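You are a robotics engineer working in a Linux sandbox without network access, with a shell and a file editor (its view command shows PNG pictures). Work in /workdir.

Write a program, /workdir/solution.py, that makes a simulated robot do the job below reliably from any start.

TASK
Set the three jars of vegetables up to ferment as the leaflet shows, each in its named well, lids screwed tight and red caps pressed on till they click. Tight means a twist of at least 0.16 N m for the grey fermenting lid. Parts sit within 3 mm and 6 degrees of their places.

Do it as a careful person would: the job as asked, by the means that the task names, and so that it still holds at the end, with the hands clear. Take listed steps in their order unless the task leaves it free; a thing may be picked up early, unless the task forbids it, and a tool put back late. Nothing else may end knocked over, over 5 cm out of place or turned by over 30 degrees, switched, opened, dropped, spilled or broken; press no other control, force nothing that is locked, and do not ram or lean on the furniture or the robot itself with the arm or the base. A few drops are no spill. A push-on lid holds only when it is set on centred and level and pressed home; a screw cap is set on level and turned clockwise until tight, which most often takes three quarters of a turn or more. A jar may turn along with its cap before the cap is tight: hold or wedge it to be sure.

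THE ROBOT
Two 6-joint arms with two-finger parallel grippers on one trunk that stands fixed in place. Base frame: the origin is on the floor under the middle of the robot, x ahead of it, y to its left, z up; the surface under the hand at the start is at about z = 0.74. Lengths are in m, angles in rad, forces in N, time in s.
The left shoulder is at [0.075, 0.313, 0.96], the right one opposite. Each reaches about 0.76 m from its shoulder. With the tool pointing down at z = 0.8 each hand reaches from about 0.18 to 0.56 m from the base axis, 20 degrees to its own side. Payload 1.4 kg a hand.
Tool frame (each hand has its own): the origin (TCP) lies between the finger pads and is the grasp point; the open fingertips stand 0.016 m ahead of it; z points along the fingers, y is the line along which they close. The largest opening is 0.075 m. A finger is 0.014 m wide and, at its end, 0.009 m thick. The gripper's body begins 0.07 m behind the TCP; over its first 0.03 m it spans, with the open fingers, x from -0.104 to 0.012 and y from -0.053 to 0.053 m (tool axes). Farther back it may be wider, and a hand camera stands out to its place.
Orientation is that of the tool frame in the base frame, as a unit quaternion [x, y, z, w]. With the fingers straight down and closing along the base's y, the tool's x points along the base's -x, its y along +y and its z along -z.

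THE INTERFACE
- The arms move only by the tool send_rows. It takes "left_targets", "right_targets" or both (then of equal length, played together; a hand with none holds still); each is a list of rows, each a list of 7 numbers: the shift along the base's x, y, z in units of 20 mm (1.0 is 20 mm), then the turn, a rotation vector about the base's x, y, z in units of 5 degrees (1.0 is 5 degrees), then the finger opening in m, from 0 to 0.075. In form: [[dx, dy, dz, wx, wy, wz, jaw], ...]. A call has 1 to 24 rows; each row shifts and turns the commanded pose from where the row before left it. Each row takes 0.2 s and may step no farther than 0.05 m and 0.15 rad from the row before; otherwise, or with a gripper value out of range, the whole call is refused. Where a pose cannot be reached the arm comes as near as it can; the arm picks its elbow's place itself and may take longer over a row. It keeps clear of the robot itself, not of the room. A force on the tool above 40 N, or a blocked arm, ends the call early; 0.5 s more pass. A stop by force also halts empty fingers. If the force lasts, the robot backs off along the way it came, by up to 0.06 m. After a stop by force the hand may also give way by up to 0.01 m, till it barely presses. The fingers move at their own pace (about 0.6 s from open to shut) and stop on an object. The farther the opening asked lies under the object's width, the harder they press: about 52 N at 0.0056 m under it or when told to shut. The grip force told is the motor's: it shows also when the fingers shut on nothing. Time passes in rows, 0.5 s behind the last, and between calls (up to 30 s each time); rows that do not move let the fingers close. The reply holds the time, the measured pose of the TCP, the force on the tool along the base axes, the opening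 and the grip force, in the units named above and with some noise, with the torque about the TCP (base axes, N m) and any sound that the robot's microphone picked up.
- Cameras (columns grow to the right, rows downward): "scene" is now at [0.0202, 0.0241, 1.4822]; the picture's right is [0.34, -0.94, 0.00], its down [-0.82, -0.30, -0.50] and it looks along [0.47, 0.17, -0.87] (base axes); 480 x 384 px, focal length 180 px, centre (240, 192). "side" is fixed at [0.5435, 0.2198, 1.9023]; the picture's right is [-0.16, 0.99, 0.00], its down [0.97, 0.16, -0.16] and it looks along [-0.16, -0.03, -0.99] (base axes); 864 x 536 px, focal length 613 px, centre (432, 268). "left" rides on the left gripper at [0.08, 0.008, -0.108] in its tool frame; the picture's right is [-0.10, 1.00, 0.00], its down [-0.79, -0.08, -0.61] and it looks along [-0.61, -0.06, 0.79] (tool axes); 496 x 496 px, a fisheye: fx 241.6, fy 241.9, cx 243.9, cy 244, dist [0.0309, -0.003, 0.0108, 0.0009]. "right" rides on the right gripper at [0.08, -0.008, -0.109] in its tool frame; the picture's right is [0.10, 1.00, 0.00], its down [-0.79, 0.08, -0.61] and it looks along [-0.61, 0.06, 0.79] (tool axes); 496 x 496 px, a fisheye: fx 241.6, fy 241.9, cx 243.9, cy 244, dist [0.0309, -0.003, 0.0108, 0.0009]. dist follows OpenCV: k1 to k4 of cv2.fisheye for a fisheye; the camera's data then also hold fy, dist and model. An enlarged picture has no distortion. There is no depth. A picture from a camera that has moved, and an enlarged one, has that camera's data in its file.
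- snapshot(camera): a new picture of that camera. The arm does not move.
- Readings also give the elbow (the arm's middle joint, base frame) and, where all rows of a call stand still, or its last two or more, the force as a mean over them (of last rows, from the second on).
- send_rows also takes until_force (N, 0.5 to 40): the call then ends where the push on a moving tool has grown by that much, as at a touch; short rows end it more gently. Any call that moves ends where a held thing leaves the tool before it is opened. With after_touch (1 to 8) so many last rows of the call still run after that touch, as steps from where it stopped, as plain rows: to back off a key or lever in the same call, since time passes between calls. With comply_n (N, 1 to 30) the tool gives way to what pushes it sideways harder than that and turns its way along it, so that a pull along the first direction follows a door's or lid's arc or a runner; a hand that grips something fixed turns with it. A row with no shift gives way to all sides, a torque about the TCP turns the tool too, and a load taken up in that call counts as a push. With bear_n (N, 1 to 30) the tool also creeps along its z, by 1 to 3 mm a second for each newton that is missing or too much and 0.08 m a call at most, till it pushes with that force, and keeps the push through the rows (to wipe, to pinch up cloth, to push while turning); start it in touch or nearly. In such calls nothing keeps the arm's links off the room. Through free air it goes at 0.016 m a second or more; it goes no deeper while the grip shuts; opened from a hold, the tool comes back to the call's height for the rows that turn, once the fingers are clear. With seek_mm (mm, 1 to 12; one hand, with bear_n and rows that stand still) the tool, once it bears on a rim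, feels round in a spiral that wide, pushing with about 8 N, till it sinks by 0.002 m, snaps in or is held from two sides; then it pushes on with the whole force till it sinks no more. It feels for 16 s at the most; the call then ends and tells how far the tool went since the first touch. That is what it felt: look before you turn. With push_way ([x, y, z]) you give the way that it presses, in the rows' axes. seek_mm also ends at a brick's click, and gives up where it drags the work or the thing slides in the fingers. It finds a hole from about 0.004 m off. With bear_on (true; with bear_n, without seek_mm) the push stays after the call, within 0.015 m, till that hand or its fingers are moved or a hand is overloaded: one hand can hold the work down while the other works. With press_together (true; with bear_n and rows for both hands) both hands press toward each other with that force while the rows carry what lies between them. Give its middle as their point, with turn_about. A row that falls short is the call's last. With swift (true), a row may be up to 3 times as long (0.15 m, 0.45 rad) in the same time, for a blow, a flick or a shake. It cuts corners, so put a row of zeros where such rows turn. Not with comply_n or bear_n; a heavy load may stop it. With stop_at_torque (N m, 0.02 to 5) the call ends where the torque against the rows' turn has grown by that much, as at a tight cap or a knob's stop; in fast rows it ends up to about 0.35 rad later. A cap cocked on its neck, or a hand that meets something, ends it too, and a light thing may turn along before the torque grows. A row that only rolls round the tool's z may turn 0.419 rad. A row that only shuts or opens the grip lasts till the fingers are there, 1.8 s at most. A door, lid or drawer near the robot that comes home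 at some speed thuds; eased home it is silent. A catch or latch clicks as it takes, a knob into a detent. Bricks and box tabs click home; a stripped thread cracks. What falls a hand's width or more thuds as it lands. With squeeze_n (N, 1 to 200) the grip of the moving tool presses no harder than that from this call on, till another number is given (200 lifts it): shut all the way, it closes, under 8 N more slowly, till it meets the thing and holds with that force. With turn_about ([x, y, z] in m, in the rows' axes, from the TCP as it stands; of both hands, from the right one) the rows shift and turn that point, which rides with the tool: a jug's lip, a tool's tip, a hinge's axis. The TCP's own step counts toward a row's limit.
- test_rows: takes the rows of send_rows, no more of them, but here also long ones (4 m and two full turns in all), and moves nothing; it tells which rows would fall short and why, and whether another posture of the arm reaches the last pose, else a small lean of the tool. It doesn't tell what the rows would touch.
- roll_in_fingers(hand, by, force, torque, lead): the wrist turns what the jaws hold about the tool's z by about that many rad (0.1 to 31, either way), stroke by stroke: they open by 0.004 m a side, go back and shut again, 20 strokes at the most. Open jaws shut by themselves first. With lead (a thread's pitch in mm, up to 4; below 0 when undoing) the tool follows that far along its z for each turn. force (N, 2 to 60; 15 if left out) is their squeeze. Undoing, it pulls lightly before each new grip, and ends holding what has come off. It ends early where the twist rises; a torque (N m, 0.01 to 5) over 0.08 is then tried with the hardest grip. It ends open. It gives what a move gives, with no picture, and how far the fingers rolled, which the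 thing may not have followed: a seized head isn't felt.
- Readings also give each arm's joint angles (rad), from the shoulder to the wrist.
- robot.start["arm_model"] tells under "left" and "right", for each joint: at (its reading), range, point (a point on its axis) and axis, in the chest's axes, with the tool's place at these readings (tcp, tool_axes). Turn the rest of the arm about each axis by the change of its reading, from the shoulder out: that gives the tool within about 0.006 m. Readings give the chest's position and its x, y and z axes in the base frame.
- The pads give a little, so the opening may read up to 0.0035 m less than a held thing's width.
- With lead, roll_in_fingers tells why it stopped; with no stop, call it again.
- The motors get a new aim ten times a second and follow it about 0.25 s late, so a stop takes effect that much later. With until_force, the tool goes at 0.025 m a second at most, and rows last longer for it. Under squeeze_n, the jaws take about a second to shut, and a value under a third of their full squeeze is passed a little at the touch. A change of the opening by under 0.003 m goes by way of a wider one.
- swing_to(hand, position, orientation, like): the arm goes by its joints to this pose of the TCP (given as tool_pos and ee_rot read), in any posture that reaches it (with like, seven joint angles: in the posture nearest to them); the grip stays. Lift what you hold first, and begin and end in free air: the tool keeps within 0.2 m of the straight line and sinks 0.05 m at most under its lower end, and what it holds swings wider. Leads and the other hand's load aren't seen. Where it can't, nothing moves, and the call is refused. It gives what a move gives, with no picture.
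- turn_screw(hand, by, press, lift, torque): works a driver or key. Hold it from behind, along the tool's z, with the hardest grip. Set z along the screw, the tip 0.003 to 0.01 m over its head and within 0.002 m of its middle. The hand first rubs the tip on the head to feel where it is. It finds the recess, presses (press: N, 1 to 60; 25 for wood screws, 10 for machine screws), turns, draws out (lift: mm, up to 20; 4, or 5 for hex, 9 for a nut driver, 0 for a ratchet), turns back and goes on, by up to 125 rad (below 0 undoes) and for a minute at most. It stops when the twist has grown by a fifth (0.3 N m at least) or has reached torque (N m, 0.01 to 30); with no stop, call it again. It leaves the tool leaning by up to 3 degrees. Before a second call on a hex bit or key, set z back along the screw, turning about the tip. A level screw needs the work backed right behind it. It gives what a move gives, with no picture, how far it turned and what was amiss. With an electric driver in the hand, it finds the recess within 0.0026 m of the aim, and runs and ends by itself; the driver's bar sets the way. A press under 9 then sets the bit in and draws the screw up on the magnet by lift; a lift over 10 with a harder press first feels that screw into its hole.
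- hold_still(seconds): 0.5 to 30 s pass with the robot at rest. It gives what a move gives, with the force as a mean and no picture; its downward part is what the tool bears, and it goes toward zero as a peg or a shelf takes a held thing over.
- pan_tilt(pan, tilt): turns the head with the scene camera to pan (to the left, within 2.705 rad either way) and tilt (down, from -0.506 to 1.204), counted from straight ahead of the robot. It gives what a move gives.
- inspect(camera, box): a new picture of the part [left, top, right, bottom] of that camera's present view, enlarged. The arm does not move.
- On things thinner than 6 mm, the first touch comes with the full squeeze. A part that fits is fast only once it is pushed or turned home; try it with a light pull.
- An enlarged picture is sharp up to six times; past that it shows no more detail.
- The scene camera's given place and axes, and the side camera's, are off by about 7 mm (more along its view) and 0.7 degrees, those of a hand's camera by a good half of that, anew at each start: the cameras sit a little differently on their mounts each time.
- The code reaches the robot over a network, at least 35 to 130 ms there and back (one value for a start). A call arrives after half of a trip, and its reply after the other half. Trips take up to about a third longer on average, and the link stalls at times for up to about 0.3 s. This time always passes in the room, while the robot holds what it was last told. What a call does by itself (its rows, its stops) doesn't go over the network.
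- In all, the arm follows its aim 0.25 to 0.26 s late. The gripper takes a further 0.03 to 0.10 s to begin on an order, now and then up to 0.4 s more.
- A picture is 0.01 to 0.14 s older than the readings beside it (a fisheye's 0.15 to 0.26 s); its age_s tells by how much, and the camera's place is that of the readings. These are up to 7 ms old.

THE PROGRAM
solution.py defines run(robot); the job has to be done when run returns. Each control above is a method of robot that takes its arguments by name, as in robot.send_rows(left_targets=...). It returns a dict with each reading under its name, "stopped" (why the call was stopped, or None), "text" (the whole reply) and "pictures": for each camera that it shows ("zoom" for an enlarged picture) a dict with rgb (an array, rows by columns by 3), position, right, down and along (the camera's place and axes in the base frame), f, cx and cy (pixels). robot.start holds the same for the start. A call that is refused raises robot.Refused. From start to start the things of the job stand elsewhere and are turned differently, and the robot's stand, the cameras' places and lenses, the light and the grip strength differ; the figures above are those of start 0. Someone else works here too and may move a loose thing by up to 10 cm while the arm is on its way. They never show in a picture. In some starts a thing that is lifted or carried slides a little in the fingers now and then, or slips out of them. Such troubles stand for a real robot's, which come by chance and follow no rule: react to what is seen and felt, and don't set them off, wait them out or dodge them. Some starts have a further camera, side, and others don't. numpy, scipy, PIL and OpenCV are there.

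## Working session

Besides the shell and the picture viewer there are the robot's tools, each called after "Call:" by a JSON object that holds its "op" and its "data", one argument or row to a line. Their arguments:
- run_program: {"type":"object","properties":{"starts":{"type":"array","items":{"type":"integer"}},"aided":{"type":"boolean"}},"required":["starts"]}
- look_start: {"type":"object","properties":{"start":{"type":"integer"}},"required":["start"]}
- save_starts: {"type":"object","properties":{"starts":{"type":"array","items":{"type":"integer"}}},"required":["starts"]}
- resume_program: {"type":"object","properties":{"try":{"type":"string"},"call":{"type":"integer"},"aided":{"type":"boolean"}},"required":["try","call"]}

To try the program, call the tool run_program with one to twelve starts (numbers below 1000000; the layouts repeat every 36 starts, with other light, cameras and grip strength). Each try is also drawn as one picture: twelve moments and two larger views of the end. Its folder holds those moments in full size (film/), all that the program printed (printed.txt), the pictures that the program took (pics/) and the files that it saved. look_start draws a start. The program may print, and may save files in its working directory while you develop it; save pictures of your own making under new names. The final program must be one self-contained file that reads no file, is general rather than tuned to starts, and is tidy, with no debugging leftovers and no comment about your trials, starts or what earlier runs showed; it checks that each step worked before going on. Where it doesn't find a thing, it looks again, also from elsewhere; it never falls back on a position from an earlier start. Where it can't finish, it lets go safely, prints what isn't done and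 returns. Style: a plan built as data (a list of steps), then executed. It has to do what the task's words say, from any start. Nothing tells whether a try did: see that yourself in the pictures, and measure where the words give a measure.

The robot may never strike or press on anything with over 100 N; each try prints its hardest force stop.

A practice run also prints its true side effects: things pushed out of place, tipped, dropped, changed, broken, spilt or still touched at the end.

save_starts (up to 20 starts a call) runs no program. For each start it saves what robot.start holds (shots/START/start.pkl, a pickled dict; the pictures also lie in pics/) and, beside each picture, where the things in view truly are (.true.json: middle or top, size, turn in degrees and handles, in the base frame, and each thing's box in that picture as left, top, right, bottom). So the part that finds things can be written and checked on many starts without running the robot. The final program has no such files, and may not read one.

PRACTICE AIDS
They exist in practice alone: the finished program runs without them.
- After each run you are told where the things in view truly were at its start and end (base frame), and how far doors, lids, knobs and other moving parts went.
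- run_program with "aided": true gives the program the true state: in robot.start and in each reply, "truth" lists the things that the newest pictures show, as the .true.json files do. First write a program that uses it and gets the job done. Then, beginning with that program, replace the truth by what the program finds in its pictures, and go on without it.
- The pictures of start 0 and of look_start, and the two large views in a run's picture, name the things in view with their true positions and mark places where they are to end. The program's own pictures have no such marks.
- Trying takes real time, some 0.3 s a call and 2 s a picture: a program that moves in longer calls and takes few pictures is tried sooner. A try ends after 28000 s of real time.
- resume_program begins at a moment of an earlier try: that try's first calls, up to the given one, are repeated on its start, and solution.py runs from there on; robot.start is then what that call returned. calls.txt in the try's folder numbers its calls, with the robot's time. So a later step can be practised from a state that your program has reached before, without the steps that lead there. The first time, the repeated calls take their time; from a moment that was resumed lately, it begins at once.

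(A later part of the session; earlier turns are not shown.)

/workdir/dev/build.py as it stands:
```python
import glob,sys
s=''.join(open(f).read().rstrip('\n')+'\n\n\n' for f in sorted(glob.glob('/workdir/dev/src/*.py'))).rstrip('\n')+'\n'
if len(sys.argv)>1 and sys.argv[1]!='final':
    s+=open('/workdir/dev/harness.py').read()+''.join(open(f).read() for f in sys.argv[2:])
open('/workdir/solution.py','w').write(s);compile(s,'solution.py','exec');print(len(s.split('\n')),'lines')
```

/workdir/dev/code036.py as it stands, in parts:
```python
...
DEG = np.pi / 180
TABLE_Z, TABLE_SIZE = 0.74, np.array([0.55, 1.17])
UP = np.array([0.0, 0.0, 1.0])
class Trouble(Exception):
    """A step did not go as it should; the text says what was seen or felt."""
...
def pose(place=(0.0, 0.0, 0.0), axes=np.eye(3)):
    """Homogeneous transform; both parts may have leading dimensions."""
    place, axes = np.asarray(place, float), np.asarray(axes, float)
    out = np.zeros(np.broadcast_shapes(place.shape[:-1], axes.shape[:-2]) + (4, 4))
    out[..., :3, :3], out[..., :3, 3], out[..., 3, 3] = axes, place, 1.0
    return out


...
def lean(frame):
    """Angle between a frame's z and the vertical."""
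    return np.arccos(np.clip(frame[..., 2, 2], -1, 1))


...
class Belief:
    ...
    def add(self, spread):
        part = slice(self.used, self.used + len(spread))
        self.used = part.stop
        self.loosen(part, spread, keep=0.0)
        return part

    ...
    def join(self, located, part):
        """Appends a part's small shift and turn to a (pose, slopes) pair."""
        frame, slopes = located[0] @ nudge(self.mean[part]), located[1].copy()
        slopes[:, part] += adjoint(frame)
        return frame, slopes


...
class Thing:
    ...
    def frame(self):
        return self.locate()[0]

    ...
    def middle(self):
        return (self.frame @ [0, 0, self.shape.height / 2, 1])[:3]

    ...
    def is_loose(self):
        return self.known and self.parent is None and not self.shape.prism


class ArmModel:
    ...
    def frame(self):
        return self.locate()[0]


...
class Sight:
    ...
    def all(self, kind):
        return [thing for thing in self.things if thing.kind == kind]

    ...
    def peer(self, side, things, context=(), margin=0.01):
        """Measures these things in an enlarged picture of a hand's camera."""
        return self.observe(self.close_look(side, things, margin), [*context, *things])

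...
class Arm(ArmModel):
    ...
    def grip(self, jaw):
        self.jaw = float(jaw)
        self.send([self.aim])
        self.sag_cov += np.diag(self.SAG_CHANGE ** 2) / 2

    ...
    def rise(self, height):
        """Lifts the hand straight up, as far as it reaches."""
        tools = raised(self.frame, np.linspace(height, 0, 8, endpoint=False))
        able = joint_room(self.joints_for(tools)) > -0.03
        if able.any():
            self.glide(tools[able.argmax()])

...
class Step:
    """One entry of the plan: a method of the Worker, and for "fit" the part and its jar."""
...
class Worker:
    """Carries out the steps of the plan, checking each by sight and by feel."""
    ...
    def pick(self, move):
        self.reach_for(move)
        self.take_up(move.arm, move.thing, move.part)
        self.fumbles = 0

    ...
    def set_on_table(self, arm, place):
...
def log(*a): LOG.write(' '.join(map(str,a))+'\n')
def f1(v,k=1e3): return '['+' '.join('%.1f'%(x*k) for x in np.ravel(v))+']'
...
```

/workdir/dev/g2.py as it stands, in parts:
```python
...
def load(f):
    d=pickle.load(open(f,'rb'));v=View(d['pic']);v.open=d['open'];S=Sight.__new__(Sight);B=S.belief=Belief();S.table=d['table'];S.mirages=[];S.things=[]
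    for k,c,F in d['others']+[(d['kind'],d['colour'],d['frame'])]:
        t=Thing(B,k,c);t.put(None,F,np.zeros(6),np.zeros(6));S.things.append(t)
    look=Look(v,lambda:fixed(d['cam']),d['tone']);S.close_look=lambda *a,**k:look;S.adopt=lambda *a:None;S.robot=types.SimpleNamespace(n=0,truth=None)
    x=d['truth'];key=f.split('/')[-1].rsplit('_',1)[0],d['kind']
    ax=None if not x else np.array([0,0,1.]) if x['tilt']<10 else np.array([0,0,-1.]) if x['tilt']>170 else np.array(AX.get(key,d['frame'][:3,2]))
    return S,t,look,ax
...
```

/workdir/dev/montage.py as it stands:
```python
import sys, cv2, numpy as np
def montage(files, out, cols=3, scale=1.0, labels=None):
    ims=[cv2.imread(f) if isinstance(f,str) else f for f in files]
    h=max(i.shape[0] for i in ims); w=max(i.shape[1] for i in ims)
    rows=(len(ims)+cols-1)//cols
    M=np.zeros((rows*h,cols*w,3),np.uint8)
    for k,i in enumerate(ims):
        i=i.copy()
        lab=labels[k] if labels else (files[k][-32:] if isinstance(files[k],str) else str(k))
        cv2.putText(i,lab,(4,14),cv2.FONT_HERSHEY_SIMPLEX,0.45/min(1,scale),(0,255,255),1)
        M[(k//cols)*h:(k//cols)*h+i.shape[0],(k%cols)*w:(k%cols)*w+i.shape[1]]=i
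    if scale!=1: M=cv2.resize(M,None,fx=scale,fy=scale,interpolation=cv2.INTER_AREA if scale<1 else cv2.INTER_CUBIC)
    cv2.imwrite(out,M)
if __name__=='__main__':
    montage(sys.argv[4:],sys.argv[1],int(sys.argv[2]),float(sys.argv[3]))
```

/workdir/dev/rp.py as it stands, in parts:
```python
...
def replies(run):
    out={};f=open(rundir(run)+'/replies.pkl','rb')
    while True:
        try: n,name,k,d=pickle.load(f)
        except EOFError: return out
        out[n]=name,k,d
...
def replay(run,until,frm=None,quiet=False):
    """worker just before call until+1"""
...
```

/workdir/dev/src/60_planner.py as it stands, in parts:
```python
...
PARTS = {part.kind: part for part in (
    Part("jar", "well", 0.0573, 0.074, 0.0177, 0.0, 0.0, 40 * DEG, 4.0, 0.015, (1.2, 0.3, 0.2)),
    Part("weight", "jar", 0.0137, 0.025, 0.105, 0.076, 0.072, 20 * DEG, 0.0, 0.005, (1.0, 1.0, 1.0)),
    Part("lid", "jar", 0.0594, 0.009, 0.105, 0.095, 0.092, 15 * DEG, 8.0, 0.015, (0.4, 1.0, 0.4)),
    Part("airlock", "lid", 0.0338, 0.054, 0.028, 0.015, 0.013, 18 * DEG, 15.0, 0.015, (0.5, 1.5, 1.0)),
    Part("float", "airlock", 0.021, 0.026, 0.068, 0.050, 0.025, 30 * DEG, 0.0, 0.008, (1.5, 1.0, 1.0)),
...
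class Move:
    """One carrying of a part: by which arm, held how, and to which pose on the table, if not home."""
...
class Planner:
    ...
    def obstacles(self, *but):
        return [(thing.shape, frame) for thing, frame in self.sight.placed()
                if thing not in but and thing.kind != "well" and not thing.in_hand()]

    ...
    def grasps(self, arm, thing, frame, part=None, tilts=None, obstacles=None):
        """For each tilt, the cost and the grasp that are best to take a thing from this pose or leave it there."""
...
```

View /workdir/dev/m.png

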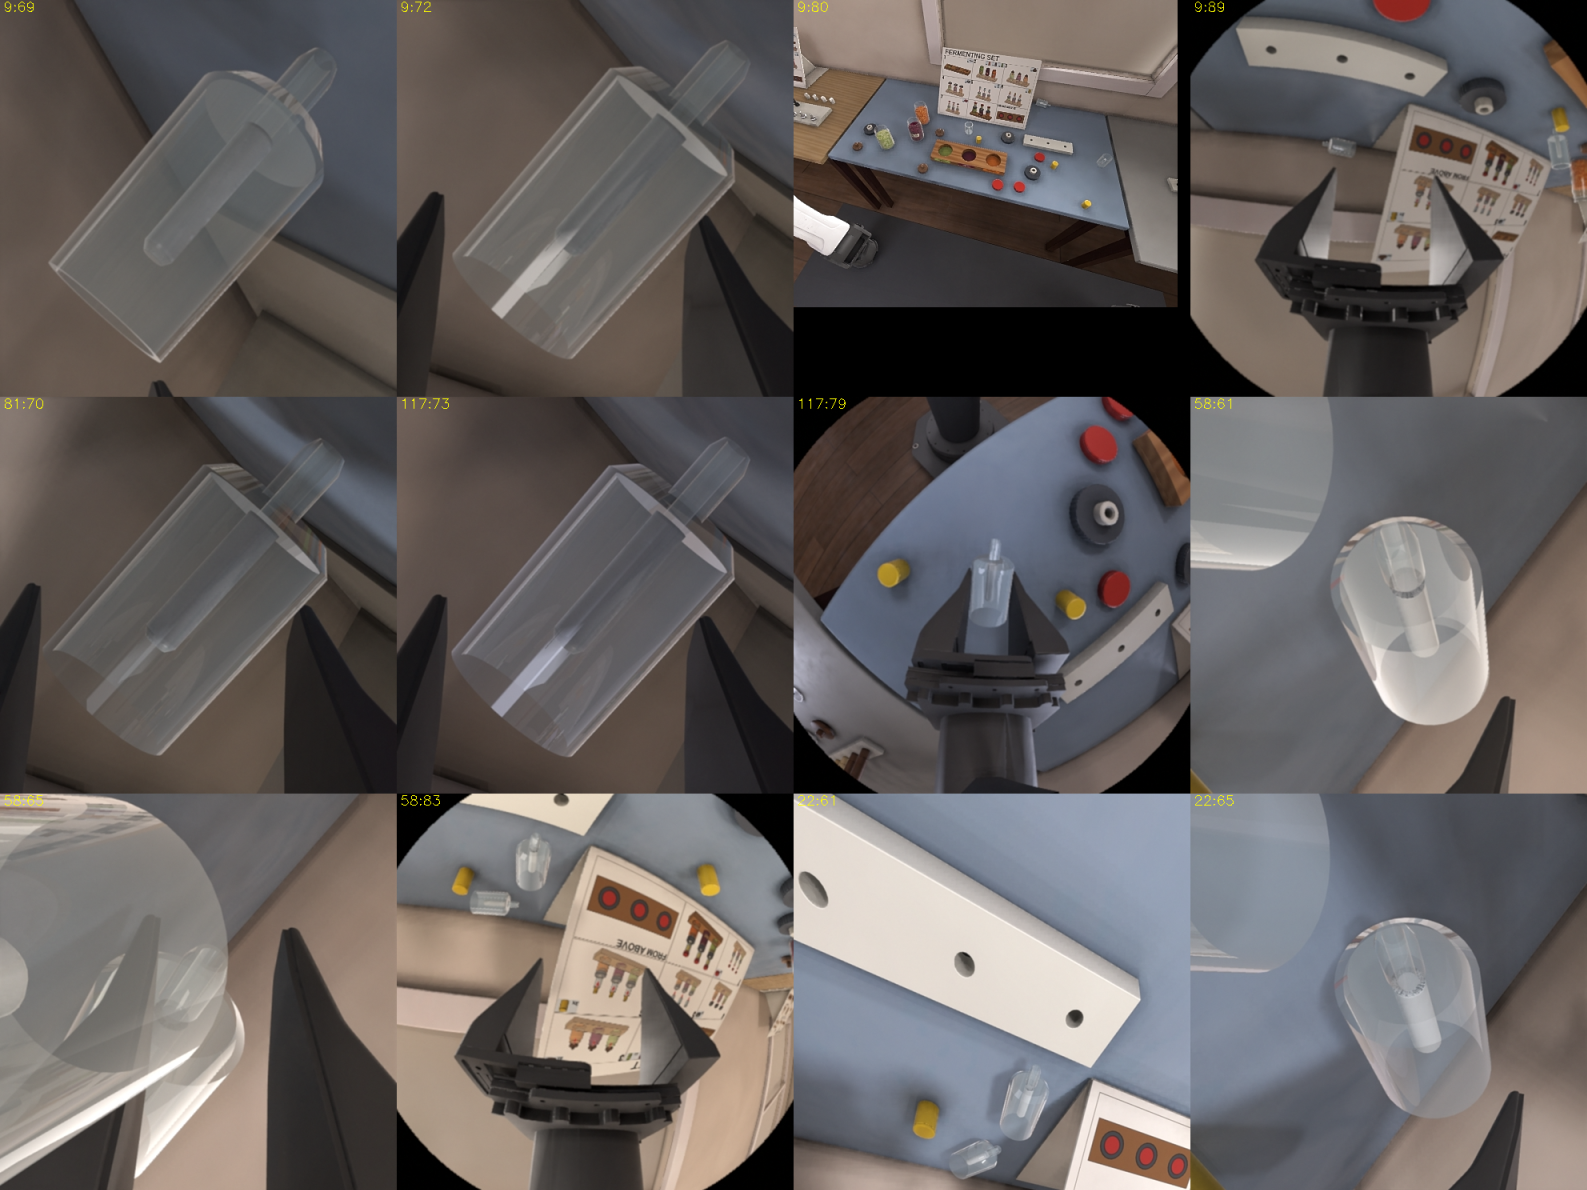

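```bash
cd /workdir/dev && cat w9.py && cat rp.py && sed -n 1,164p src/00_geometry.py
```

```text
from t5 import *
for a in sys.argv[1:]:
    run,n=a.split(':');W=replay(run,int(n),quiet=True);arm=W.arms['right'];P=W.planner
    t=max(W.sight.all('airlock'),key=lambda t:t.middle[0]);print(a,f1(t.middle),f1(t.frame[:3,2],1))
    for only in (0,1):
      obs=P.obstacles(t) if not only else P.obstacles(*[x for x in W.sight.things if x.is_loose()])
      for slack in(.01,.014,.018):
        for grasp in (.005,.007,.009):
            END_GRIPS[0]=g=replace(END_GRIPS[0],slack=slack,grasp=grasp);c,G=P.grasps(arm,t,t.frame,g,None,obs);T=t.frame@G[c.argmin()];j=arm.joints_for(T)
            print('  ',only,slack,grasp,'%.2f'%c.min(),'yz %.2f tilt %.0f askew %.0f'%(T[2,1],np.arccos(-T[2,2])/DEG,np.arcsin(G[c.argmin()][2,1])/DEG),'room %.2f'%joint_room(j),'gap',f1(P.gaps(arm,j[None],g.opening,obs)),f1(P.gaps(arm,j[None],g.opening,[(t.shape,t.frame)])))
"""offline: load sources + harness, replay a run from a checkpoint"""
import glob,os,json,pickle,types
os.environ.setdefault('OMP_NUM_THREADS','1')
for _f in [os.environ['CODE']] if 'CODE' in os.environ else sorted(glob.glob('/workdir/dev/src/*.py'))+['/workdir/dev/harness.py']: exec(compile(open(_f).read(),_f,'exec'))
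from montage import montage
WRITE_OV=False
class Refused(Exception): pass
class End(BaseException): pass
def rundir(r): return glob.glob(f'/workdir/runs/{r}')[0] if not r.startswith('/') else r
def replies(run):
    out={};f=open(rundir(run)+'/replies.pkl','rb')
    while True:
        try: n,name,k,d=pickle.load(f)
        except EOFError: return out
        out[n]=name,k,d
def picfiles(run,R=None):
    R=R or replies(run);fs=sorted((f for f in glob.glob(rundir(run)+'/pics/*.png') if '/000_' not in f),key=lambda f:int(f.split('/')[-1].split('_')[0]))
    ns=[n for n in R if R[n][0] in('snapshot','inspect')];assert len(fs)==len(ns),(len(fs),len(ns));return dict(zip(ns,fs))
class Replay:
    Refused=Refused
    def __init__(s,run,n=0,until=10**9): s.run=rundir(run);s.start=pickle.load(open(s.run+'/start.pkl','rb'));s.R=replies(run);s.n=n;s.until=until;s.files=picfiles(run,s.R)
    def reply(s,n):
        name,k,d=s.R[n];d=dict(d);d['pictures']={c:dict(p,rgb=cv2.imread(s.files[n])[:,:,::-1].copy()) for c,p in d['pictures'].items() if name in('snapshot','inspect')};return d
    def __getattr__(s,name):
        if name.startswith('__'): raise AttributeError(name)
        def f(**k):
            if s.n>=s.until or s.n+1 not in s.R: raise End('end')
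            if s.R[s.n+1][0]!=name: raise End(f'diverged at {s.n+1}: {name} vs {s.R[s.n+1][0]}')
            s.n+=1;return s.reply(s.n)
        return f
def checkpoints(run): return sorted(int(f[-8:-4]) for f in glob.glob(rundir(run)+'/ck_*.pkl'))
def restore(run,n,until=10**9):
    return undump(f'{rundir(run)}/ck_{n:04d}.pkl',Counter(Replay(run,n,until),n))
def replay(run,until,frm=None,quiet=False):
    """worker just before call until+1"""
    global LOG
    n=max(c for c in checkpoints(run) if c<=(until-1 if frm is None else frm));W,plan=restore(run,n,until);old=LOG
    if quiet: LOG=open(os.devnull,'w')
    try:
        while step:=W.next_step(plan): W.attempt(step)
    except End as e:
        if str(e)!='end': print(e)
    LOG=old;return W
_restore=restore
def restore(*a,**k):
    W,plan=_restore(*a,**k)
    for t in W.sight.things:
        t.shape=SHAPES[t.kind]
        if not hasattr(t,'strayed'): t.strayed=not t.known and bool(t.last_seen.any())
    W.sight.mirages=[m for m in W.sight.mirages if not isinstance(m[0],str)]
    return W,plan
"""Sets three jars of vegetables up to ferment: jars, weights, lids, airlocks, floats, caps.

Things are found by fitting their outlines to the pictures. One Kalman filter holds their poses
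together with the errors of the arms and of the cameras' mounts, so that each look serves both.
The job itself is the list of steps from make_plan(), which run() carries out.
"""
import contextlib
import copy
import itertools
from dataclasses import dataclass, replace

import cv2
import numpy as np
from numpy.linalg import norm
from scipy.spatial.transform import Rotation

MM = 1e-3
DEG = np.pi / 180
TABLE_Z, TABLE_SIZE = 0.74, np.array([0.55, 1.17])
UP = np.array([0.0, 0.0, 1.0])


class Trouble(Exception):
    """A step did not go as it should; the text says what was seen or felt."""


class Moved(Trouble):
    """Something is not where it was, but its new place is known."""


class Hindered(Trouble):
    """The arm could not do as it should, and had better try another way."""


# ---------------------------------------------------------------------------- geometry

def unit(v):
    return v / (norm(v, axis=-1, keepdims=True) + 1e-12)


def pose(place=(0.0, 0.0, 0.0), axes=np.eye(3)):
    """Homogeneous transform; both parts may have leading dimensions."""
    place, axes = np.asarray(place, float), np.asarray(axes, float)
    out = np.zeros(np.broadcast_shapes(place.shape[:-1], axes.shape[:-2]) + (4, 4))
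    out[..., :3, :3], out[..., :3, 3], out[..., 3, 3] = axes, place, 1.0
    return out


def turn(rotvec):
    rotvec = np.asarray(rotvec, float)
    return Rotation.from_rotvec(rotvec.reshape(-1, 3)).as_matrix().reshape(rotvec.shape + (3,))


def rotvec_of(axes):
    return Rotation.from_matrix(axes).as_rotvec()


def nudge(twist):
    """Transform for a small shift and turn."""
    return pose(twist[..., :3], turn(twist[..., 3:]))


def spin(angle):
    return pose(axes=turn(np.asarray(angle, float)[..., None] * UP))


def inverse(frame):
    axes = np.swapaxes(frame[..., :3, :3], -1, -2)
    return pose(-(axes @ frame[..., :3, 3:])[..., 0], axes)


def carry(frame, points):
    """Points (rows) given in a frame, expressed outside it."""
    if frame.ndim == 2:
        return points @ frame[:3, :3].T + frame[:3, 3]
    rows = frame[..., :3, :].reshape(-1, 4) @ np.c_[points, np.ones(len(points))].T
    return np.swapaxes(rows.reshape(frame.shape[:-2] + (3, len(points))), -1, -2)


def adjoint(frame):
    """Matrix that expresses a twist given in a frame outside it."""
    axes = frame[:3, :3]
    return np.block([[axes, np.cross(frame[:3, 3], axes.T).T], [np.zeros((3, 3)), axes]])


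def lean(frame):
    """Angle between a frame's z and the vertical."""
    return np.arccos(np.clip(frame[..., 2, 2], -1, 1))


def raised(frame, height):
    return pose(np.asarray(height, float)[..., None] * UP) @ frame


def grid(*ranges):
    return np.stack(np.meshgrid(*ranges, indexing="ij"), -1).reshape(-1, len(ranges))


def span(half, step):
    count = int(np.ceil(half / step))
    return np.arange(-count, count + 1) * step


def pointing(heading, tilt):
    """Tool axes with the fingers leaning by tilt from straight down toward heading."""
    lean_axes = turn(np.asarray(tilt, float)[..., None] * np.array([0.0, -1.0, 0.0]))
    return spin(heading)[..., :3, :3] @ lean_axes @ np.diag([-1.0, 1.0, -1.0])


# ---------------------------------------------------------------------------- kinematics

UPPER_ARM, FOREARM, FOREARM_BEND = 0.264, np.hypot(0.245, 0.06), np.arctan2(0.06, 0.245)
SHOULDER_OUT, WRIST_LINK = 0.02, 0.074
WRIST_IN_TOOL = np.array([-0.0439, 0.0, -0.1663])
ARM_FOOT = {"left": np.array([0.06, 0.3, 0.96]), "right": np.array([0.06, -0.3, 0.96])}
# Joints as used here: swing, shoulder, elbow, wrist pitch, wrist yaw, roll, alike for both arms.
JOINT_LOW = np.array([-2.5, -1.5, FOREARM_BEND + 0.39, -1.5, -1.35, -2.02])
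JOINT_HIGH = np.array([2.5, 2.02, 2.9, 1.5, 1.35, 2.02])
JOINT_SPARE = np.array([0.08, 0.036, 0.08, 0.036, 0.18, 0.036])    # how far these limits may be overstepped


def chain(side, joints):
    """A point on each joint's axis, those axes and the tool's pose."""
    swing, shoulder, elbow, bend, yaw, roll = np.moveaxis(joints[..., None], -2, 0)
    out = np.concatenate([np.cos(swing), np.sin(swing), 0 * swing], -1)
    across = np.cross(UP, out)
    fore, pitch = shoulder + elbow - FOREARM_BEND, shoulder + elbow + bend - np.pi / 2
    link = np.cos(pitch) * out - np.sin(pitch) * UP
    back = -np.sin(pitch) * out - np.cos(pitch) * UP
    z = np.cos(yaw) * link + np.sin(yaw) * across
    x = np.cos(roll) * back + np.sin(roll) * np.cross(z, back)
    steps = [ARM_FOOT[side] + 0 * out, SHOULDER_OUT * out,
             UPPER_ARM * (np.sin(shoulder) * out + np.cos(shoulder) * UP),
             FOREARM * (np.sin(fore) * out + np.cos(fore) * UP), WRIST_LINK * link, 0 * out]
    points = np.cumsum(np.stack(steps, -2), -2)
    axes = np.stack([UP + 0 * out, across, across, across, -back, z], -2)
    tool = np.stack([x, np.cross(z, x), z], -1)
    return points, axes, pose(points[..., 5, :] - tool @ WRIST_IN_TOOL, tool)


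def solve_joints(side, tool):
    """Joints for a tool pose; the elbow is straight where the pose is too far."""
    x, z = tool[..., :3, 0], tool[..., :3, 2]
    wrist = tool[..., :3, 3] + tool[..., :3, :3] @ WRIST_IN_TOOL - ARM_FOOT[side]
    swing = np.arctan2(wrist[..., 1], wrist[..., 0])
    out = np.stack([np.cos(swing), np.sin(swing), 0 * swing], -1)
    pitch = np.arctan2(-z[..., 2], (z * out).sum(-1))
    yaw = np.arcsin(np.clip((z * np.cross(UP, out)).sum(-1), -1, 1))
    ahead = (wrist * out).sum(-1) - SHOULDER_OUT - WRIST_LINK * np.cos(pitch)
    above = wrist[..., 2] + WRIST_LINK * np.sin(pitch)
    fold = np.arccos(np.clip((ahead ** 2 + above ** 2 - UPPER_ARM ** 2 - FOREARM ** 2)
                             / (2 * UPPER_ARM * FOREARM), -1, 1))
    shoulder = np.arctan2(ahead, above) - np.arctan2(FOREARM * np.sin(fold), UPPER_ARM + FOREARM * np.cos(fold))
    elbow = fold + FOREARM_BEND
    back = -np.sin(pitch)[..., None] * out - np.cos(pitch)[..., None] * UP
    roll = np.arctan2((x * np.cross(z, back)).sum(-1), (x * back).sum(-1))
    return np.stack([swing, shoulder, elbow, pitch - shoulder - elbow + np.pi / 2, yaw, roll], -1)


def joint_room(joints):
    """Angle left to the nearest joint limit; negative beyond it."""
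    return np.minimum(joints - JOINT_LOW, JOINT_HIGH - joints).min(-1)
```

```bash
cd /workdir/dev && cat t5.py | head -20; cat > w10.py <<'E'
from rp import *
for a in sys.argv[1:]:
    run,n=a.split(':');W=replay(run,int(n),quiet=True);arm=W.arms['right'];P=W.planner
    t=max(W.sight.all('airlock'),key=lambda t:t.middle[0]);print(a,f1(t.middle),f1(t.frame[:3,2],1))
    obs=P.obstacles(t)
    for askew in (0,12,20,28,36,45):
        row=[]
        for grasp in (.048,.052,.056,.060,.064):
            best=None
            for short in np.arange(-.006,.0201,.002):
                g=replace(PARTS['airlock'],short=short,grasp=grasp,askew=(askew,-askew),tilts=tuple(np.arange(55,90,1.)))
                c,G=P.grasps(arm,t,t.frame,g,None,obs)
                if np.isfinite(c.min()):
                    T=t.frame@G[c.argmin()];best='%3.0f t%.0f'%(short*1e3,np.arccos(-T[2,2])/DEG);break
            row.append(best or '   --  ')
        print('  askew',askew,' | '.join(row))
E
python w10.py 036_start9:66 036_start81:65 036_start117:68
```

```text
import rp,sys
from rp import *
def show(m): return m and f'{m.thing.kind} {m.arm.side} cost {m.cost:.2f} at{f1(m.thing.middle)} drags {m.part.drags} short {m.part.short} low {m.part.low} yz {(m.thing.frame@m.grasp)[2,1]:.2f} tilt {np.arccos(-(m.thing.frame@m.grasp)[2,2])/DEG:.0f} to {m.place is not None and f1(m.place[:3,3])} j {f1(m.arm.joints_for(m.thing.frame@m.grasp),1)}'
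if __name__=='__main__':
  for a in sys.argv[1:]:
    run,i=a.split(':');W,_=restore(run,checkpoints(run)[int(i)]);t0=time.time()
    for t in W.sight.things:
        m=t.is_loose() and W.planner.way_out(t)
        if m or t.is_loose() and is_far(t): print(a,t.kind,show(m))
    print('%.0f s'%(time.time()-t0))
036_start9:66 [799.5 -187.3 774.1] [0.0 -0.0 1.0]
  askew 0    --   |  20 t63 |  14 t65 |  12 t66 |   8 t68
  askew 12  20 t63 |  16 t65 |  12 t66 |   8 t68 |   6 t68
  askew 20  16 t64 |  12 t66 |   8 t73 |   4 t68 |   0 t70
  askew 28   2 t72 |   2 t72 |   0 t73 |  -2 t75 |  -6 t78
  askew 36  -4 t73 |  -6 t75 |  -6 t75 |  -6 t79 |  -6 t80
  askew 45  -6 t75 |  -6 t76 |  -6 t77 |  -6 t79 |  -6 t81
036_start81:65 [795.3 -186.3 774.0] [0.0 0.0 1.0]
  askew 0    --   |  20 t63 |  14 t65 |  12 t66 |   6 t68
  askew 12  20 t63 |  18 t64 |  12 t66 |  10 t67 |   6 t69
  askew 20  16 t64 |  10 t71 |   8 t72 |   4 t68 |   0 t70
  askew 28   2 t72 |   0 t73 |  -2 t75 |  -4 t77 |  -6 t78
  askew 36  -6 t75 |  -6 t74 |  -6 t75 |  -6 t76 |  -6 t80
  askew 45  -6 t75 |  -6 t76 |  -6 t77 |  -6 t79 |  -6 t81
036_start117:68 [796.3 -180.2 774.0] [0.0 0.0 1.0]
  askew 0    --   |  20 t63 |  14 t65 |  12 t66 |   6 t68
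  askew 12  20 t63 |  14 t65 |  12 t66 |   8 t67 |   6 t68
  askew 20  16 t64 |  10 t71 |   8 t72 |   4 t68 |   0 t70
  askew 28   2 t72 |   0 t73 |  -2 t75 |  -4 t77 |  -6 t78
  askew 36  -6 t75 |  -6 t74 |  -6 t75 |  -6 t79 |  -6 t79
  askew 45  -6 t75 |  -6 t76 |  -6 t77 |  -6 t79 |  -6 t81
```

```bash
cd /workdir/dev && cat w6.py; python w6.py 036_start58 right 63 64 67; python w6.py 036_start22 right 67 70; python w6.py 036_start130 right 54 57; python - <<'E'
from rp import *
for run,ns in (('036_start58',(61,65,83)),('036_start22',(65,68,76)),('036_start130',(51,55,63))):
    R=replies(run)
    for n in ns: print(run,n,[(x['name'][-5:],x['centre'],x['yaw']) for x in R[n][2].get('truth',[]) if x['centre'][0]>.62 and x['centre'][1]<0])
E
```

```text
from rp import *
run=sys.argv[1]
for n in map(int,sys.argv[3:]):
    W=replay(run,n,quiet=True);arm=W.arms[sys.argv[2]];F=arm.frame;b,r=hand_balls(arm.opening);c=carry(F,b)
    print(n,f1(F[:3,3]),f1(tilt_and_heading(F),1/DEG),'yz',F[2,1].round(2),'F',arm.felt()[0],'j',arm.joints.round(2))
    g=c[:,2]-r-TABLE_Z;print('  table',g.argmin(),f1(g.min()),f1(b[g.argmin()]))
    for t,T in W.sight.placed():
        if t.kind=='well':continue
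        g=shape_distance(t.shape,carry(inverse(T),c))-r
        if g.min()<.025: print('  ',t.kind,f1(t.middle),g.argmin(),f1(g.min()),f1(b[g.argmin()]),f1(c[g.argmin()]))
63 [735.0 -131.1 818.1] [38.6 -32.6] yz 0.75 F [-1.4 -0.2  0.9] j [ 0.19  1.24  0.93 -0.02 -0.02  1.06]
  table 19 [56.1] [3.0 -14.4 12.5]
64 [736.1 -131.7 765.9] [37.9 -32.4] yz 0.75 F [-7.8 -2.   2.7] j [ 0.18  1.37  0.87 -0.08  0.    1.06]
  table 19 [3.9] [3.0 -14.4 12.5]
   rack [585.2 -193.5 748.5] 60 [22.6] [83.0 0.0 -123.0] [598.6 -85.1 796.7]
   float [728.7 -208.4 754.9] 32 [14.4] [-47.0 -19.9 -36.0] [718.7 -187.0 789.3]
   airlock [768.7 -145.2 757.2] 23 [3.0] [-14.0 -14.9 3.0] [739.1 -150.9 759.0]
   airlock [661.8 -126.2 757.2] 30 [6.1] [-3.0 -20.9 -36.0] [699.9 -151.9 770.5]
67 [736.8 -130.4 765.6] [37.7 -32.4] yz 0.74 F [-8.9 -1.7  5.9] j [ 0.18  1.37  0.85 -0.08  0.    1.06]
  table 19 [3.5] [3.0 -14.4 12.5]
   rack [585.3 -192.8 748.5] 60 [22.7] [83.0 0.0 -123.0] [599.3 -84.1 796.7]
   float [728.9 -207.4 755.0] 32 [14.1] [-47.0 -19.9 -36.0] [719.7 -185.7 789.1]
   airlock [768.6 -144.0 757.2] 23 [2.2] [-14.0 -14.9 3.0] [739.9 -149.6 758.6]
   airlock [661.7 -125.6 757.1] 30 [5.9] [-3.0 -20.9 -36.0] [700.6 -150.7 770.3]
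67 [735.6 -144.8 766.0] [38.1 -32.8] yz 0.75 F [-7.3 -0.9  4.4] j [ 0.18  1.36  0.89 -0.11 -0.    1.06]
  table 19 [4.0] [3.0 -14.4 12.5]
   rack [584.9 -204.8 748.5] 60 [22.1] [83.0 0.0 -123.0] [598.5 -96.7 796.2]
   float [728.0 -221.0 755.0] 32 [14.2] [-47.0 -19.9 -36.0] [717.6 -199.9 789.3]
   airlock [768.4 -158.3 757.1] 23 [3.2] [-14.0 -14.9 3.0] [738.5 -164.0 759.0]
   airlock [661.4 -138.5 757.4] 30 [5.9] [-3.0 -20.9 -36.0] [699.2 -164.6 770.4]
70 [737.0 -142.1 765.7] [38.8 -31.8] yz 0.75 F [-3.7 -2.2  6.9] j [ 0.18  1.37  0.89 -0.12  0.    1.06]
  table 19 [3.7] [3.0 -14.5 12.5]
   rack [585.3 -204.2 748.5] 60 [20.6] [83.0 0.0 -123.0] [599.1 -95.5 794.5]
   float [728.5 -220.1 755.0] 32 [14.1] [-47.0 -20.0 -36.0] [719.1 -197.5 788.4]
   airlock [768.8 -157.2 757.1] 23 [2.2] [-14.0 -15.0 3.0] [740.1 -161.3 758.6]
   airlock [661.8 -138.0 757.4] 30 [4.4] [-3.0 -21.0 -36.0] [700.6 -162.3 769.5]
54 [739.4 -141.7 766.0] [37.8 -32.9] yz 0.74 F [-5.2 -0.6  1.9] j [ 0.18  1.36  0.88 -0.09 -0.    1.05]
  table 19 [4.0] [3.0 -14.2 12.5]
   rack [589.3 -201.2 748.5] 60 [22.6] [83.0 0.0 -123.0] [602.4 -93.9 796.9]
   float [732.1 -217.5 755.0] 32 [14.4] [-47.0 -19.8 -36.0] [721.8 -196.7 789.6]
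   airlock [772.8 -154.7 757.1] 23 [3.8] [-14.0 -14.8 3.0] [742.4 -160.8 759.2]
   airlock [665.5 -135.1 757.1] 30 [6.4] [-3.0 -20.7 -36.0] [703.1 -161.5 770.8]
57 [740.3 -138.9 765.3] [37.9 -32.6] yz 0.75 F [-4.1 -1.2  4.3] j [ 0.18  1.37  0.88 -0.09  0.    1.05]
  table 19 [3.4] [3.0 -14.2 12.5]
   rack [589.7 -200.6 748.5] 60 [22.0] [83.0 0.0 -123.0] [602.9 -92.1 796.0]
   float [732.6 -216.5 755.0] 32 [14.3] [-47.0 -19.8 -36.0] [722.8 -194.1 788.6]
   airlock [773.0 -153.5 757.1] 23 [3.1] [-14.0 -14.8 3.0] [743.4 -158.1 758.4]
   airlock [665.8 -134.4 757.1] 30 [4.9] [-3.0 -20.7 -36.0] [704.1 -159.0 769.9]
036_start58 61 [('rlock', [0.659, -0.134, 0.757], -83.0), ('float', [0.724, -0.216, 0.755], -76.0), ('rlock', [0.765, -0.154, 0.757], -123.0)]
036_start58 65 [('rlock', [0.659, -0.134, 0.757], -83.0), ('float', [0.724, -0.216, 0.755], -76.0), ('rlock', [0.765, -0.168, 0.757], -154.0)]
036_start58 83 [('rlock', [0.659, -0.134, 0.757], -82.0), ('float', [0.724, -0.216, 0.755], -76.0), ('rlock', [0.766, -0.171, 0.757], -168.0)]
036_start22 65 [('rlock', [0.659, -0.134, 0.757], -83.0), ('float', [0.724, -0.216, 0.755], -76.0), ('rlock', [0.765, -0.154, 0.757], -123.0)]
036_start22 68 [('rlock', [0.659, -0.134, 0.757], -83.0), ('float', [0.724, -0.216, 0.755], -76.0), ('rlock', [0.767, -0.152, 0.757], -126.0)]
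036_start22 76 [('rlock', [0.659, -0.134, 0.757], -83.0), ('float', [0.724, -0.216, 0.755], -76.0)]
036_start130 51 [('rlock', [0.659, -0.134, 0.757], -83.0), ('float', [0.724, -0.216, 0.755], -76.0), ('rlock', [0.765, -0.154, 0.757], -123.0)]
036_start130 55 [('rlock', [0.659, -0.134, 0.757], -83.0), ('float', [0.724, -0.216, 0.755], -76.0), ('rlock', [0.764, -0.156, 0.757], -124.0)]
036_start130 63 [('rlock', [0.659, -0.134, 0.757], -83.0), ('float', [0.724, -0.216, 0.755], -76.0)]
```

```bash
cd /workdir/dev && cat > trial.py <<'E'
def PLAN_FILTER(p): return p[:1]+[Step('trial')]
Worker.MOST_TRIES=5
TRIED=set()
def _trial(s,step):
    P=s.planner
    for i,t in enumerate(s.sight.all('airlock')):
        if not t.is_loose() or lean(t.frame)>1 or id(t) in TRIED: continue
        TRIED.add(id(t))
        for short in (0.008,0.011,0.014,0.017):
            g=replace(PARTS['airlock'],short=short,grasp=0.063,tilts=tuple(np.arange(64,72,1.)))
            o=[(P.grasps(a,t,t.frame,g),a) for a in s.arms.values()];(c,G),arm=min(o,key=lambda e:e[0][0].min())
            if not np.isfinite(c.min()): log('TRIAL none',short);break
            place=pose(t.frame[:3,3]*[1,1,0]+TABLE_Z*UP)
            log('TRIAL try',short)
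            s.pick(Move(c.min(),arm,t,g,G[c.argmin()]))
            o1=arm.opening;arm.rise(0.03);s.robot.hold_still(seconds=3);arm.grip(0.0);s.sight.peer(arm.side,[t])
            log('TRIAL held',short,'%.1f -> %.1f'%(o1*1e3,arm.opening*1e3))
            if arm.opening<0.02: raise Trouble('lost')
            s.set_on_table(arm,place)
Worker.trial=_trial
E
python build.py dev trial.py; python - <<'E'
import pickle,glob,json
for s in range(36):
    f=glob.glob(f'/workdir/shots/{s}/pics/000_scene.true.json')
    if f:
        d=json.load(open(f[0]));print(s,[(x['centre'][:2]) for x in d['things'] if 'clear air' in x['name'] and x['centre'][2]>.77])
E
```

```text
2671 lines
0 [[0.309, -0.095], [0.316, -0.159], [0.573, -0.242]]
1 [[0.657, -0.016], [0.4, -0.2], [0.342, -0.116]]
2 [[0.561, -0.223], [0.327, -0.274], [0.27, -0.191]]
3 [[0.264, -0.323], [0.511, -0.363], [0.271, -0.217]]
4 [[0.529, 0.026], [0.7, -0.105], [0.628, -0.128]]
5 [[0.407, -0.272], [0.311, -0.171]]
6 [[0.407, -0.016], [0.474, -0.171], [0.49, 0.002]]
7 [[0.49, -0.162], [0.41, -0.361], [0.533, -0.016]]
8 [[0.641, -0.174], [0.483, 0.138], [0.566, -0.293]]
9 [[0.607, 0.147], [0.797, -0.182], [0.578, -0.399]]
10 [[0.687, -0.229], [0.321, -0.297], [0.317, -0.415]]
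11 [[0.618, -0.135], [0.326, 0.013], [0.289, 0.079]]
12 [[0.569, -0.011], [0.378, -0.128], [0.44, -0.113]]
13 [[0.559, 0.079], [0.52, -0.142], [0.513, -0.26]]
14 [[0.689, -0.208], [0.468, -0.197], [0.499, -0.303]]
15 [[0.697, -0.043], [0.713, -0.17], [0.353, -0.008]]
16 [[0.721, -0.09], [0.621, -0.03], [0.61, -0.215]]
17 [[0.331, 0.024], [0.483, -0.238], [0.511, -0.125]]
```

Call:
{"op": "run_program", "data": {
  "starts": [8,13,16,4],
  "aided": true
}}

```text
start 8: the program ran to its end; ended at 260 s after 185 calls; force stops 0; side effects: none; picture: runs/037_start8/film.png
truly, at the start (base frame, m): fermenting jar stand middle [0.313, 0.157, 0.754], turned 88.0 degrees; kraut jar middle [0.389, 0.633, 0.792], turned -68.0 degrees; stoneware weight middle [0.284, 0.37, 0.755], turned 26.0 degrees; clear airlock middle [0.641, -0.174, 0.774], turned 20.0 degrees; yellow airlock float middle [0.341, -0.04, 0.755], turned -59.0 degrees; beet jar middle [0.563, 0.501, 0.792], turned -60.0 degrees; stoneware weight middle [0.495, 0.332, 0.755], turned 83.0 degrees; clear airlock middle [0.483, 0.138, 0.774], turned 165.0 degrees; yellow airlock float middle [0.384, -0.258, 0.755], turned -166.0 degrees; carrot jar middle [0.362, 0.426, 0.792], turned -90.0 degrees; stoneware weight middle [0.472, 0.495, 0.755], turned 44.0 degrees; clear airlock middle [0.566, -0.293, 0.774], turned -158.0 degrees; yellow airlock float middle [0.31, -0.366, 0.755], turned -9.0 degrees; grey fermenting lid middle [0.447, 0.233, 0.754], turned -142.0 degrees; red airlock cap middle [0.481, 0.015, 0.746], turned 79.0 degrees; grey fermenting lid middle [0.342, -0.147, 0.754], turned 67.0 degrees
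truly, at the end (base frame, m): fermenting jar stand middle [0.313, 0.157, 0.754], turned 88.0 degrees; kraut jar middle [0.389, 0.633, 0.792], turned -68.0 degrees; stoneware weight middle [0.284, 0.37, 0.755], turned 26.0 degrees; clear airlock middle [0.705, -0.159, 0.757], turned 103.0 degrees; yellow airlock float middle [0.341, -0.04, 0.755], turned -59.0 degrees; beet jar middle [0.563, 0.501, 0.792], turned -60.0 degrees; stoneware weight middle [0.495, 0.332, 0.755], turned 83.0 degrees; clear airlock middle [0.482, 0.138, 0.774], turned 164.0 degrees; yellow airlock float middle [0.384, -0.258, 0.755], turned -166.0 degrees; carrot jar middle [0.362, 0.426, 0.792], turned -90.0 degrees; stoneware weight middle [0.472, 0.495, 0.755], turned 44.0 degrees; clear airlock middle [0.63, -0.271, 0.757], turned -69.0 degrees; yellow airlock float middle [0.31, -0.366, 0.755], turned -9.0 degrees; grey fermenting lid middle [0.447, 0.233, 0.754], turned -142.0 degrees; red airlock cap middle [0.481, 0.015, 0.746], turned 79.0 degrees; grey fermenting lid middle [0.342, -0.147, 0.754], turned 67.0 degrees
undone 0

start 13: the program ran to its end; ended at 333 s after 206 calls; force stops 0; side effects: none; picture: runs/037_start13/film.png
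truly, at the start (base frame, m): fermenting jar stand middle [0.416, 0.222, 0.754], turned -90.0 degrees; kraut jar middle [0.509, 0.611, 0.792], turned -106.0 degrees; stoneware weight middle [0.432, 0.528, 0.755], turned -162.0 degrees; clear airlock middle [0.559, 0.079, 0.774], turned 102.0 degrees; yellow airlock float middle [0.493, -0.016, 0.755], turned -70.0 degrees; beet jar middle [0.548, 0.278, 0.792], turned 99.0 degrees; stoneware weight middle [0.325, 0.171, 0.755], turned -169.0 degrees; clear airlock middle [0.52, -0.142, 0.774], turned 53.0 degrees; yellow airlock float middle [0.337, -0.233, 0.755], turned -144.0 degrees; carrot jar middle [0.591, 0.37, 0.792], turned 94.0 degrees; stoneware weight middle [0.421, 0.687, 0.755], turned 41.0 degrees; clear airlock middle [0.513, -0.26, 0.774], turned 66.0 degrees; yellow airlock float middle [0.581, 0.032, 0.755], turned -93.0 degrees; grey fermenting lid middle [0.723, 0.507, 0.754], turned 178.0 degrees; red airlock cap middle [0.418, -0.015, 0.746], turned 176.0 degrees; grey fermenting lid middle [0.536, 0.477, 0.754], turned 29.0 degrees
truly, at the end (base frame, m): fermenting jar stand middle [0.416, 0.222, 0.754], turned -90.0 degrees; kraut jar middle [0.509, 0.611, 0.792], turned -106.0 degrees; stoneware weight middle [0.432, 0.528, 0.755], turned -162.0 degrees; clear airlock middle [0.559, 0.079, 0.774], turned 101.0 degrees; yellow airlock float middle [0.493, -0.016, 0.755], turned -70.0 degrees; beet jar middle [0.548, 0.278, 0.792], turned 99.0 degrees; stoneware weight middle [0.325, 0.171, 0.755], turned -169.0 degrees; clear airlock middle [0.519, -0.146, 0.774], turned 46.0 degrees; yellow airlock float middle [0.337, -0.233, 0.755], turned -144.0 degrees; carrot jar middle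 [0.591, 0.37, 0.792], turned 94.0 degrees; stoneware weight middle [0.421, 0.687, 0.755], turned 41.0 degrees; clear airlock middle [0.555, -0.324, 0.757], turned 36.0 degrees; yellow airlock float middle [0.581, 0.032, 0.755], turned -93.0 degrees; grey fermenting lid middle [0.723, 0.507, 0.754], turned 178.0 degrees; red airlock cap middle [0.418, -0.015, 0.746], turned 176.0 degrees; grey fermenting lid middle [0.536, 0.477, 0.754], turned 29.0 degrees
undone 0

start 16: the program ran to its end; ended at 202 s after 141 calls; force stops 0; side effects: none; picture: runs/037_start16/film.png
truly, at the start (base frame, m): fermenting jar stand middle [0.434, 0.221, 0.754], turned -90.0 degrees; kraut jar middle [0.486, 0.688, 0.792], turned -56.0 degrees; stoneware weight middle [0.564, 0.362, 0.755], turned -96.0 degrees; clear airlock middle [0.721, -0.09, 0.774], turned 22.0 degrees; yellow airlock float middle [0.391, -0.012, 0.755], turned -3.0 degrees; beet jar middle [0.428, 0.487, 0.792], turned -107.0 degrees; stoneware weight middle [0.483, 0.595, 0.755], turned -11.0 degrees; clear airlock middle [0.621, -0.03, 0.774], turned 168.0 degrees; yellow airlock float middle [0.445, 0.024, 0.755], turned -129.0 degrees; carrot jar middle [0.62, 0.616, 0.792], turned -93.0 degrees; stoneware weight middle [0.378, 0.61, 0.755], turned 110.0 degrees; clear airlock middle [0.61, -0.215, 0.774], turned 138.0 degrees; yellow airlock float middle [0.384, -0.119, 0.755], turned 85.0 degrees; grey fermenting lid middle [0.572, 0.441, 0.754], turned 61.0 degrees; red airlock cap middle [0.468, -0.206, 0.746], turned -86.0 degrees; grey fermenting lid middle [0.561, 0.185, 0.754], turned -69.0 degrees
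truly, at the end (base frame, m): fermenting jar stand middle [0.434, 0.221, 0.754], turned -90.0 degrees; kraut jar middle [0.486, 0.688, 0.792], turned -56.0 degrees; stoneware weight middle [0.564, 0.362, 0.755], turned -96.0 degrees; clear airlock middle [0.83, -0.098, 0.757], turned -5.0 degrees; yellow airlock float middle [0.391, -0.012, 0.755], turned -3.0 degrees; beet jar middle [0.428, 0.487, 0.792], turned -107.0 degrees; stoneware weight middle [0.483, 0.595, 0.755], turned -11.0 degrees; clear airlock middle [0.628, -0.014, 0.757], turned 0.0 degrees; yellow airlock float middle [0.445, 0.024, 0.755], turned -129.0 degrees; carrot jar middle [0.62, 0.616, 0.792], turned -93.0 degrees; stoneware weight middle [0.378, 0.61, 0.755], turned 110.0 degrees; clear airlock middle [0.61, -0.215, 0.774], turned 138.0 degrees; yellow airlock float middle [0.384, -0.119, 0.755], turned 85.0 degrees; grey fermenting lid middle [0.572, 0.441, 0.754], turned 61.0 degrees; red airlock cap middle [0.468, -0.206, 0.746], turned -86.0 degrees; grey fermenting lid middle [0.561, 0.185, 0.754], turned -69.0 degrees
undone 0

start 4: the program ran to its end; ended at 312 s after 215 calls; force stops 0; side effects: none; picture: runs/037_start4/film.png
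truly, at the start (base frame, m): fermenting jar stand middle [0.37, 0.165, 0.754], turned -90.0 degrees; kraut jar middle [0.462, 0.512, 0.792], turned 173.0 degrees; stoneware weight middle [0.372, 0.364, 0.755], turned 78.0 degrees; clear airlock middle [0.529, 0.026, 0.774], turned -43.0 degrees; yellow airlock float middle [0.302, -0.2, 0.755], turned -74.0 degrees; beet jar middle [0.476, 0.401, 0.792], turned 146.0 degrees; stoneware weight middle [0.278, 0.228, 0.755], turned 104.0 degrees; clear airlock middle [0.7, -0.105, 0.774], turned 41.0 degrees; yellow airlock float middle [0.386, -0.285, 0.755], turned -20.0 degrees; carrot jar middle [0.384, 0.607, 0.792], turned 141.0 degrees; stoneware weight middle [0.358, 0.465, 0.755], turned -120.0 degrees; clear airlock middle [0.628, -0.128, 0.774], turned 144.0 degrees; yellow airlock float middle [0.465, -0.188, 0.755], turned 137.0 degrees; grey fermenting lid middle [0.588, 0.46, 0.754], turned -177.0 degrees; red airlock cap middle [0.356, -0.048, 0.746], turned -8.0 degrees; grey fermenting lid middle [0.473, 0.141, 0.754], turned -109.0 degrees
truly, at the end (base frame, m): fermenting jar stand middle [0.37, 0.165, 0.754], turned -90.0 degrees; kraut jar middle [0.462, 0.512, 0.792], turned 173.0 degrees; stoneware weight middle [0.372, 0.364, 0.755], turned 78.0 degrees; clear airlock middle [0.528, 0.24, 0.757], turned -77.0 degrees; yellow airlock float middle [0.302, -0.2, 0.755], turned -74.0 degrees; beet jar middle [0.476, 0.401, 0.792], turned 146.0 degrees; stoneware weight middle [0.278, 0.228, 0.755], turned 104.0 degrees; clear airlock middle [0.758, -0.084, 0.757], turned 109.0 degrees; yellow airlock float middle [0.386, -0.285, 0.755], turned -20.0 degrees; carrot jar middle [0.384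, 0.607, 0.792], turned 141.0 degrees; stoneware weight middle [0.358, 0.465, 0.755], turned -120.0 degrees; clear airlock middle [0.699, -0.183, 0.757], turned -126.0 degrees; yellow airlock float middle [0.465, -0.188, 0.755], turned 137.0 degrees; grey fermenting lid middle [0.588, 0.46, 0.754], turned -177.0 degrees; red airlock cap middle [0.356, -0.048, 0.746], turned -8.0 degrees; grey fermenting lid middle [0.473, 0.141, 0.754], turned -109.0 degrees
undone 0
```

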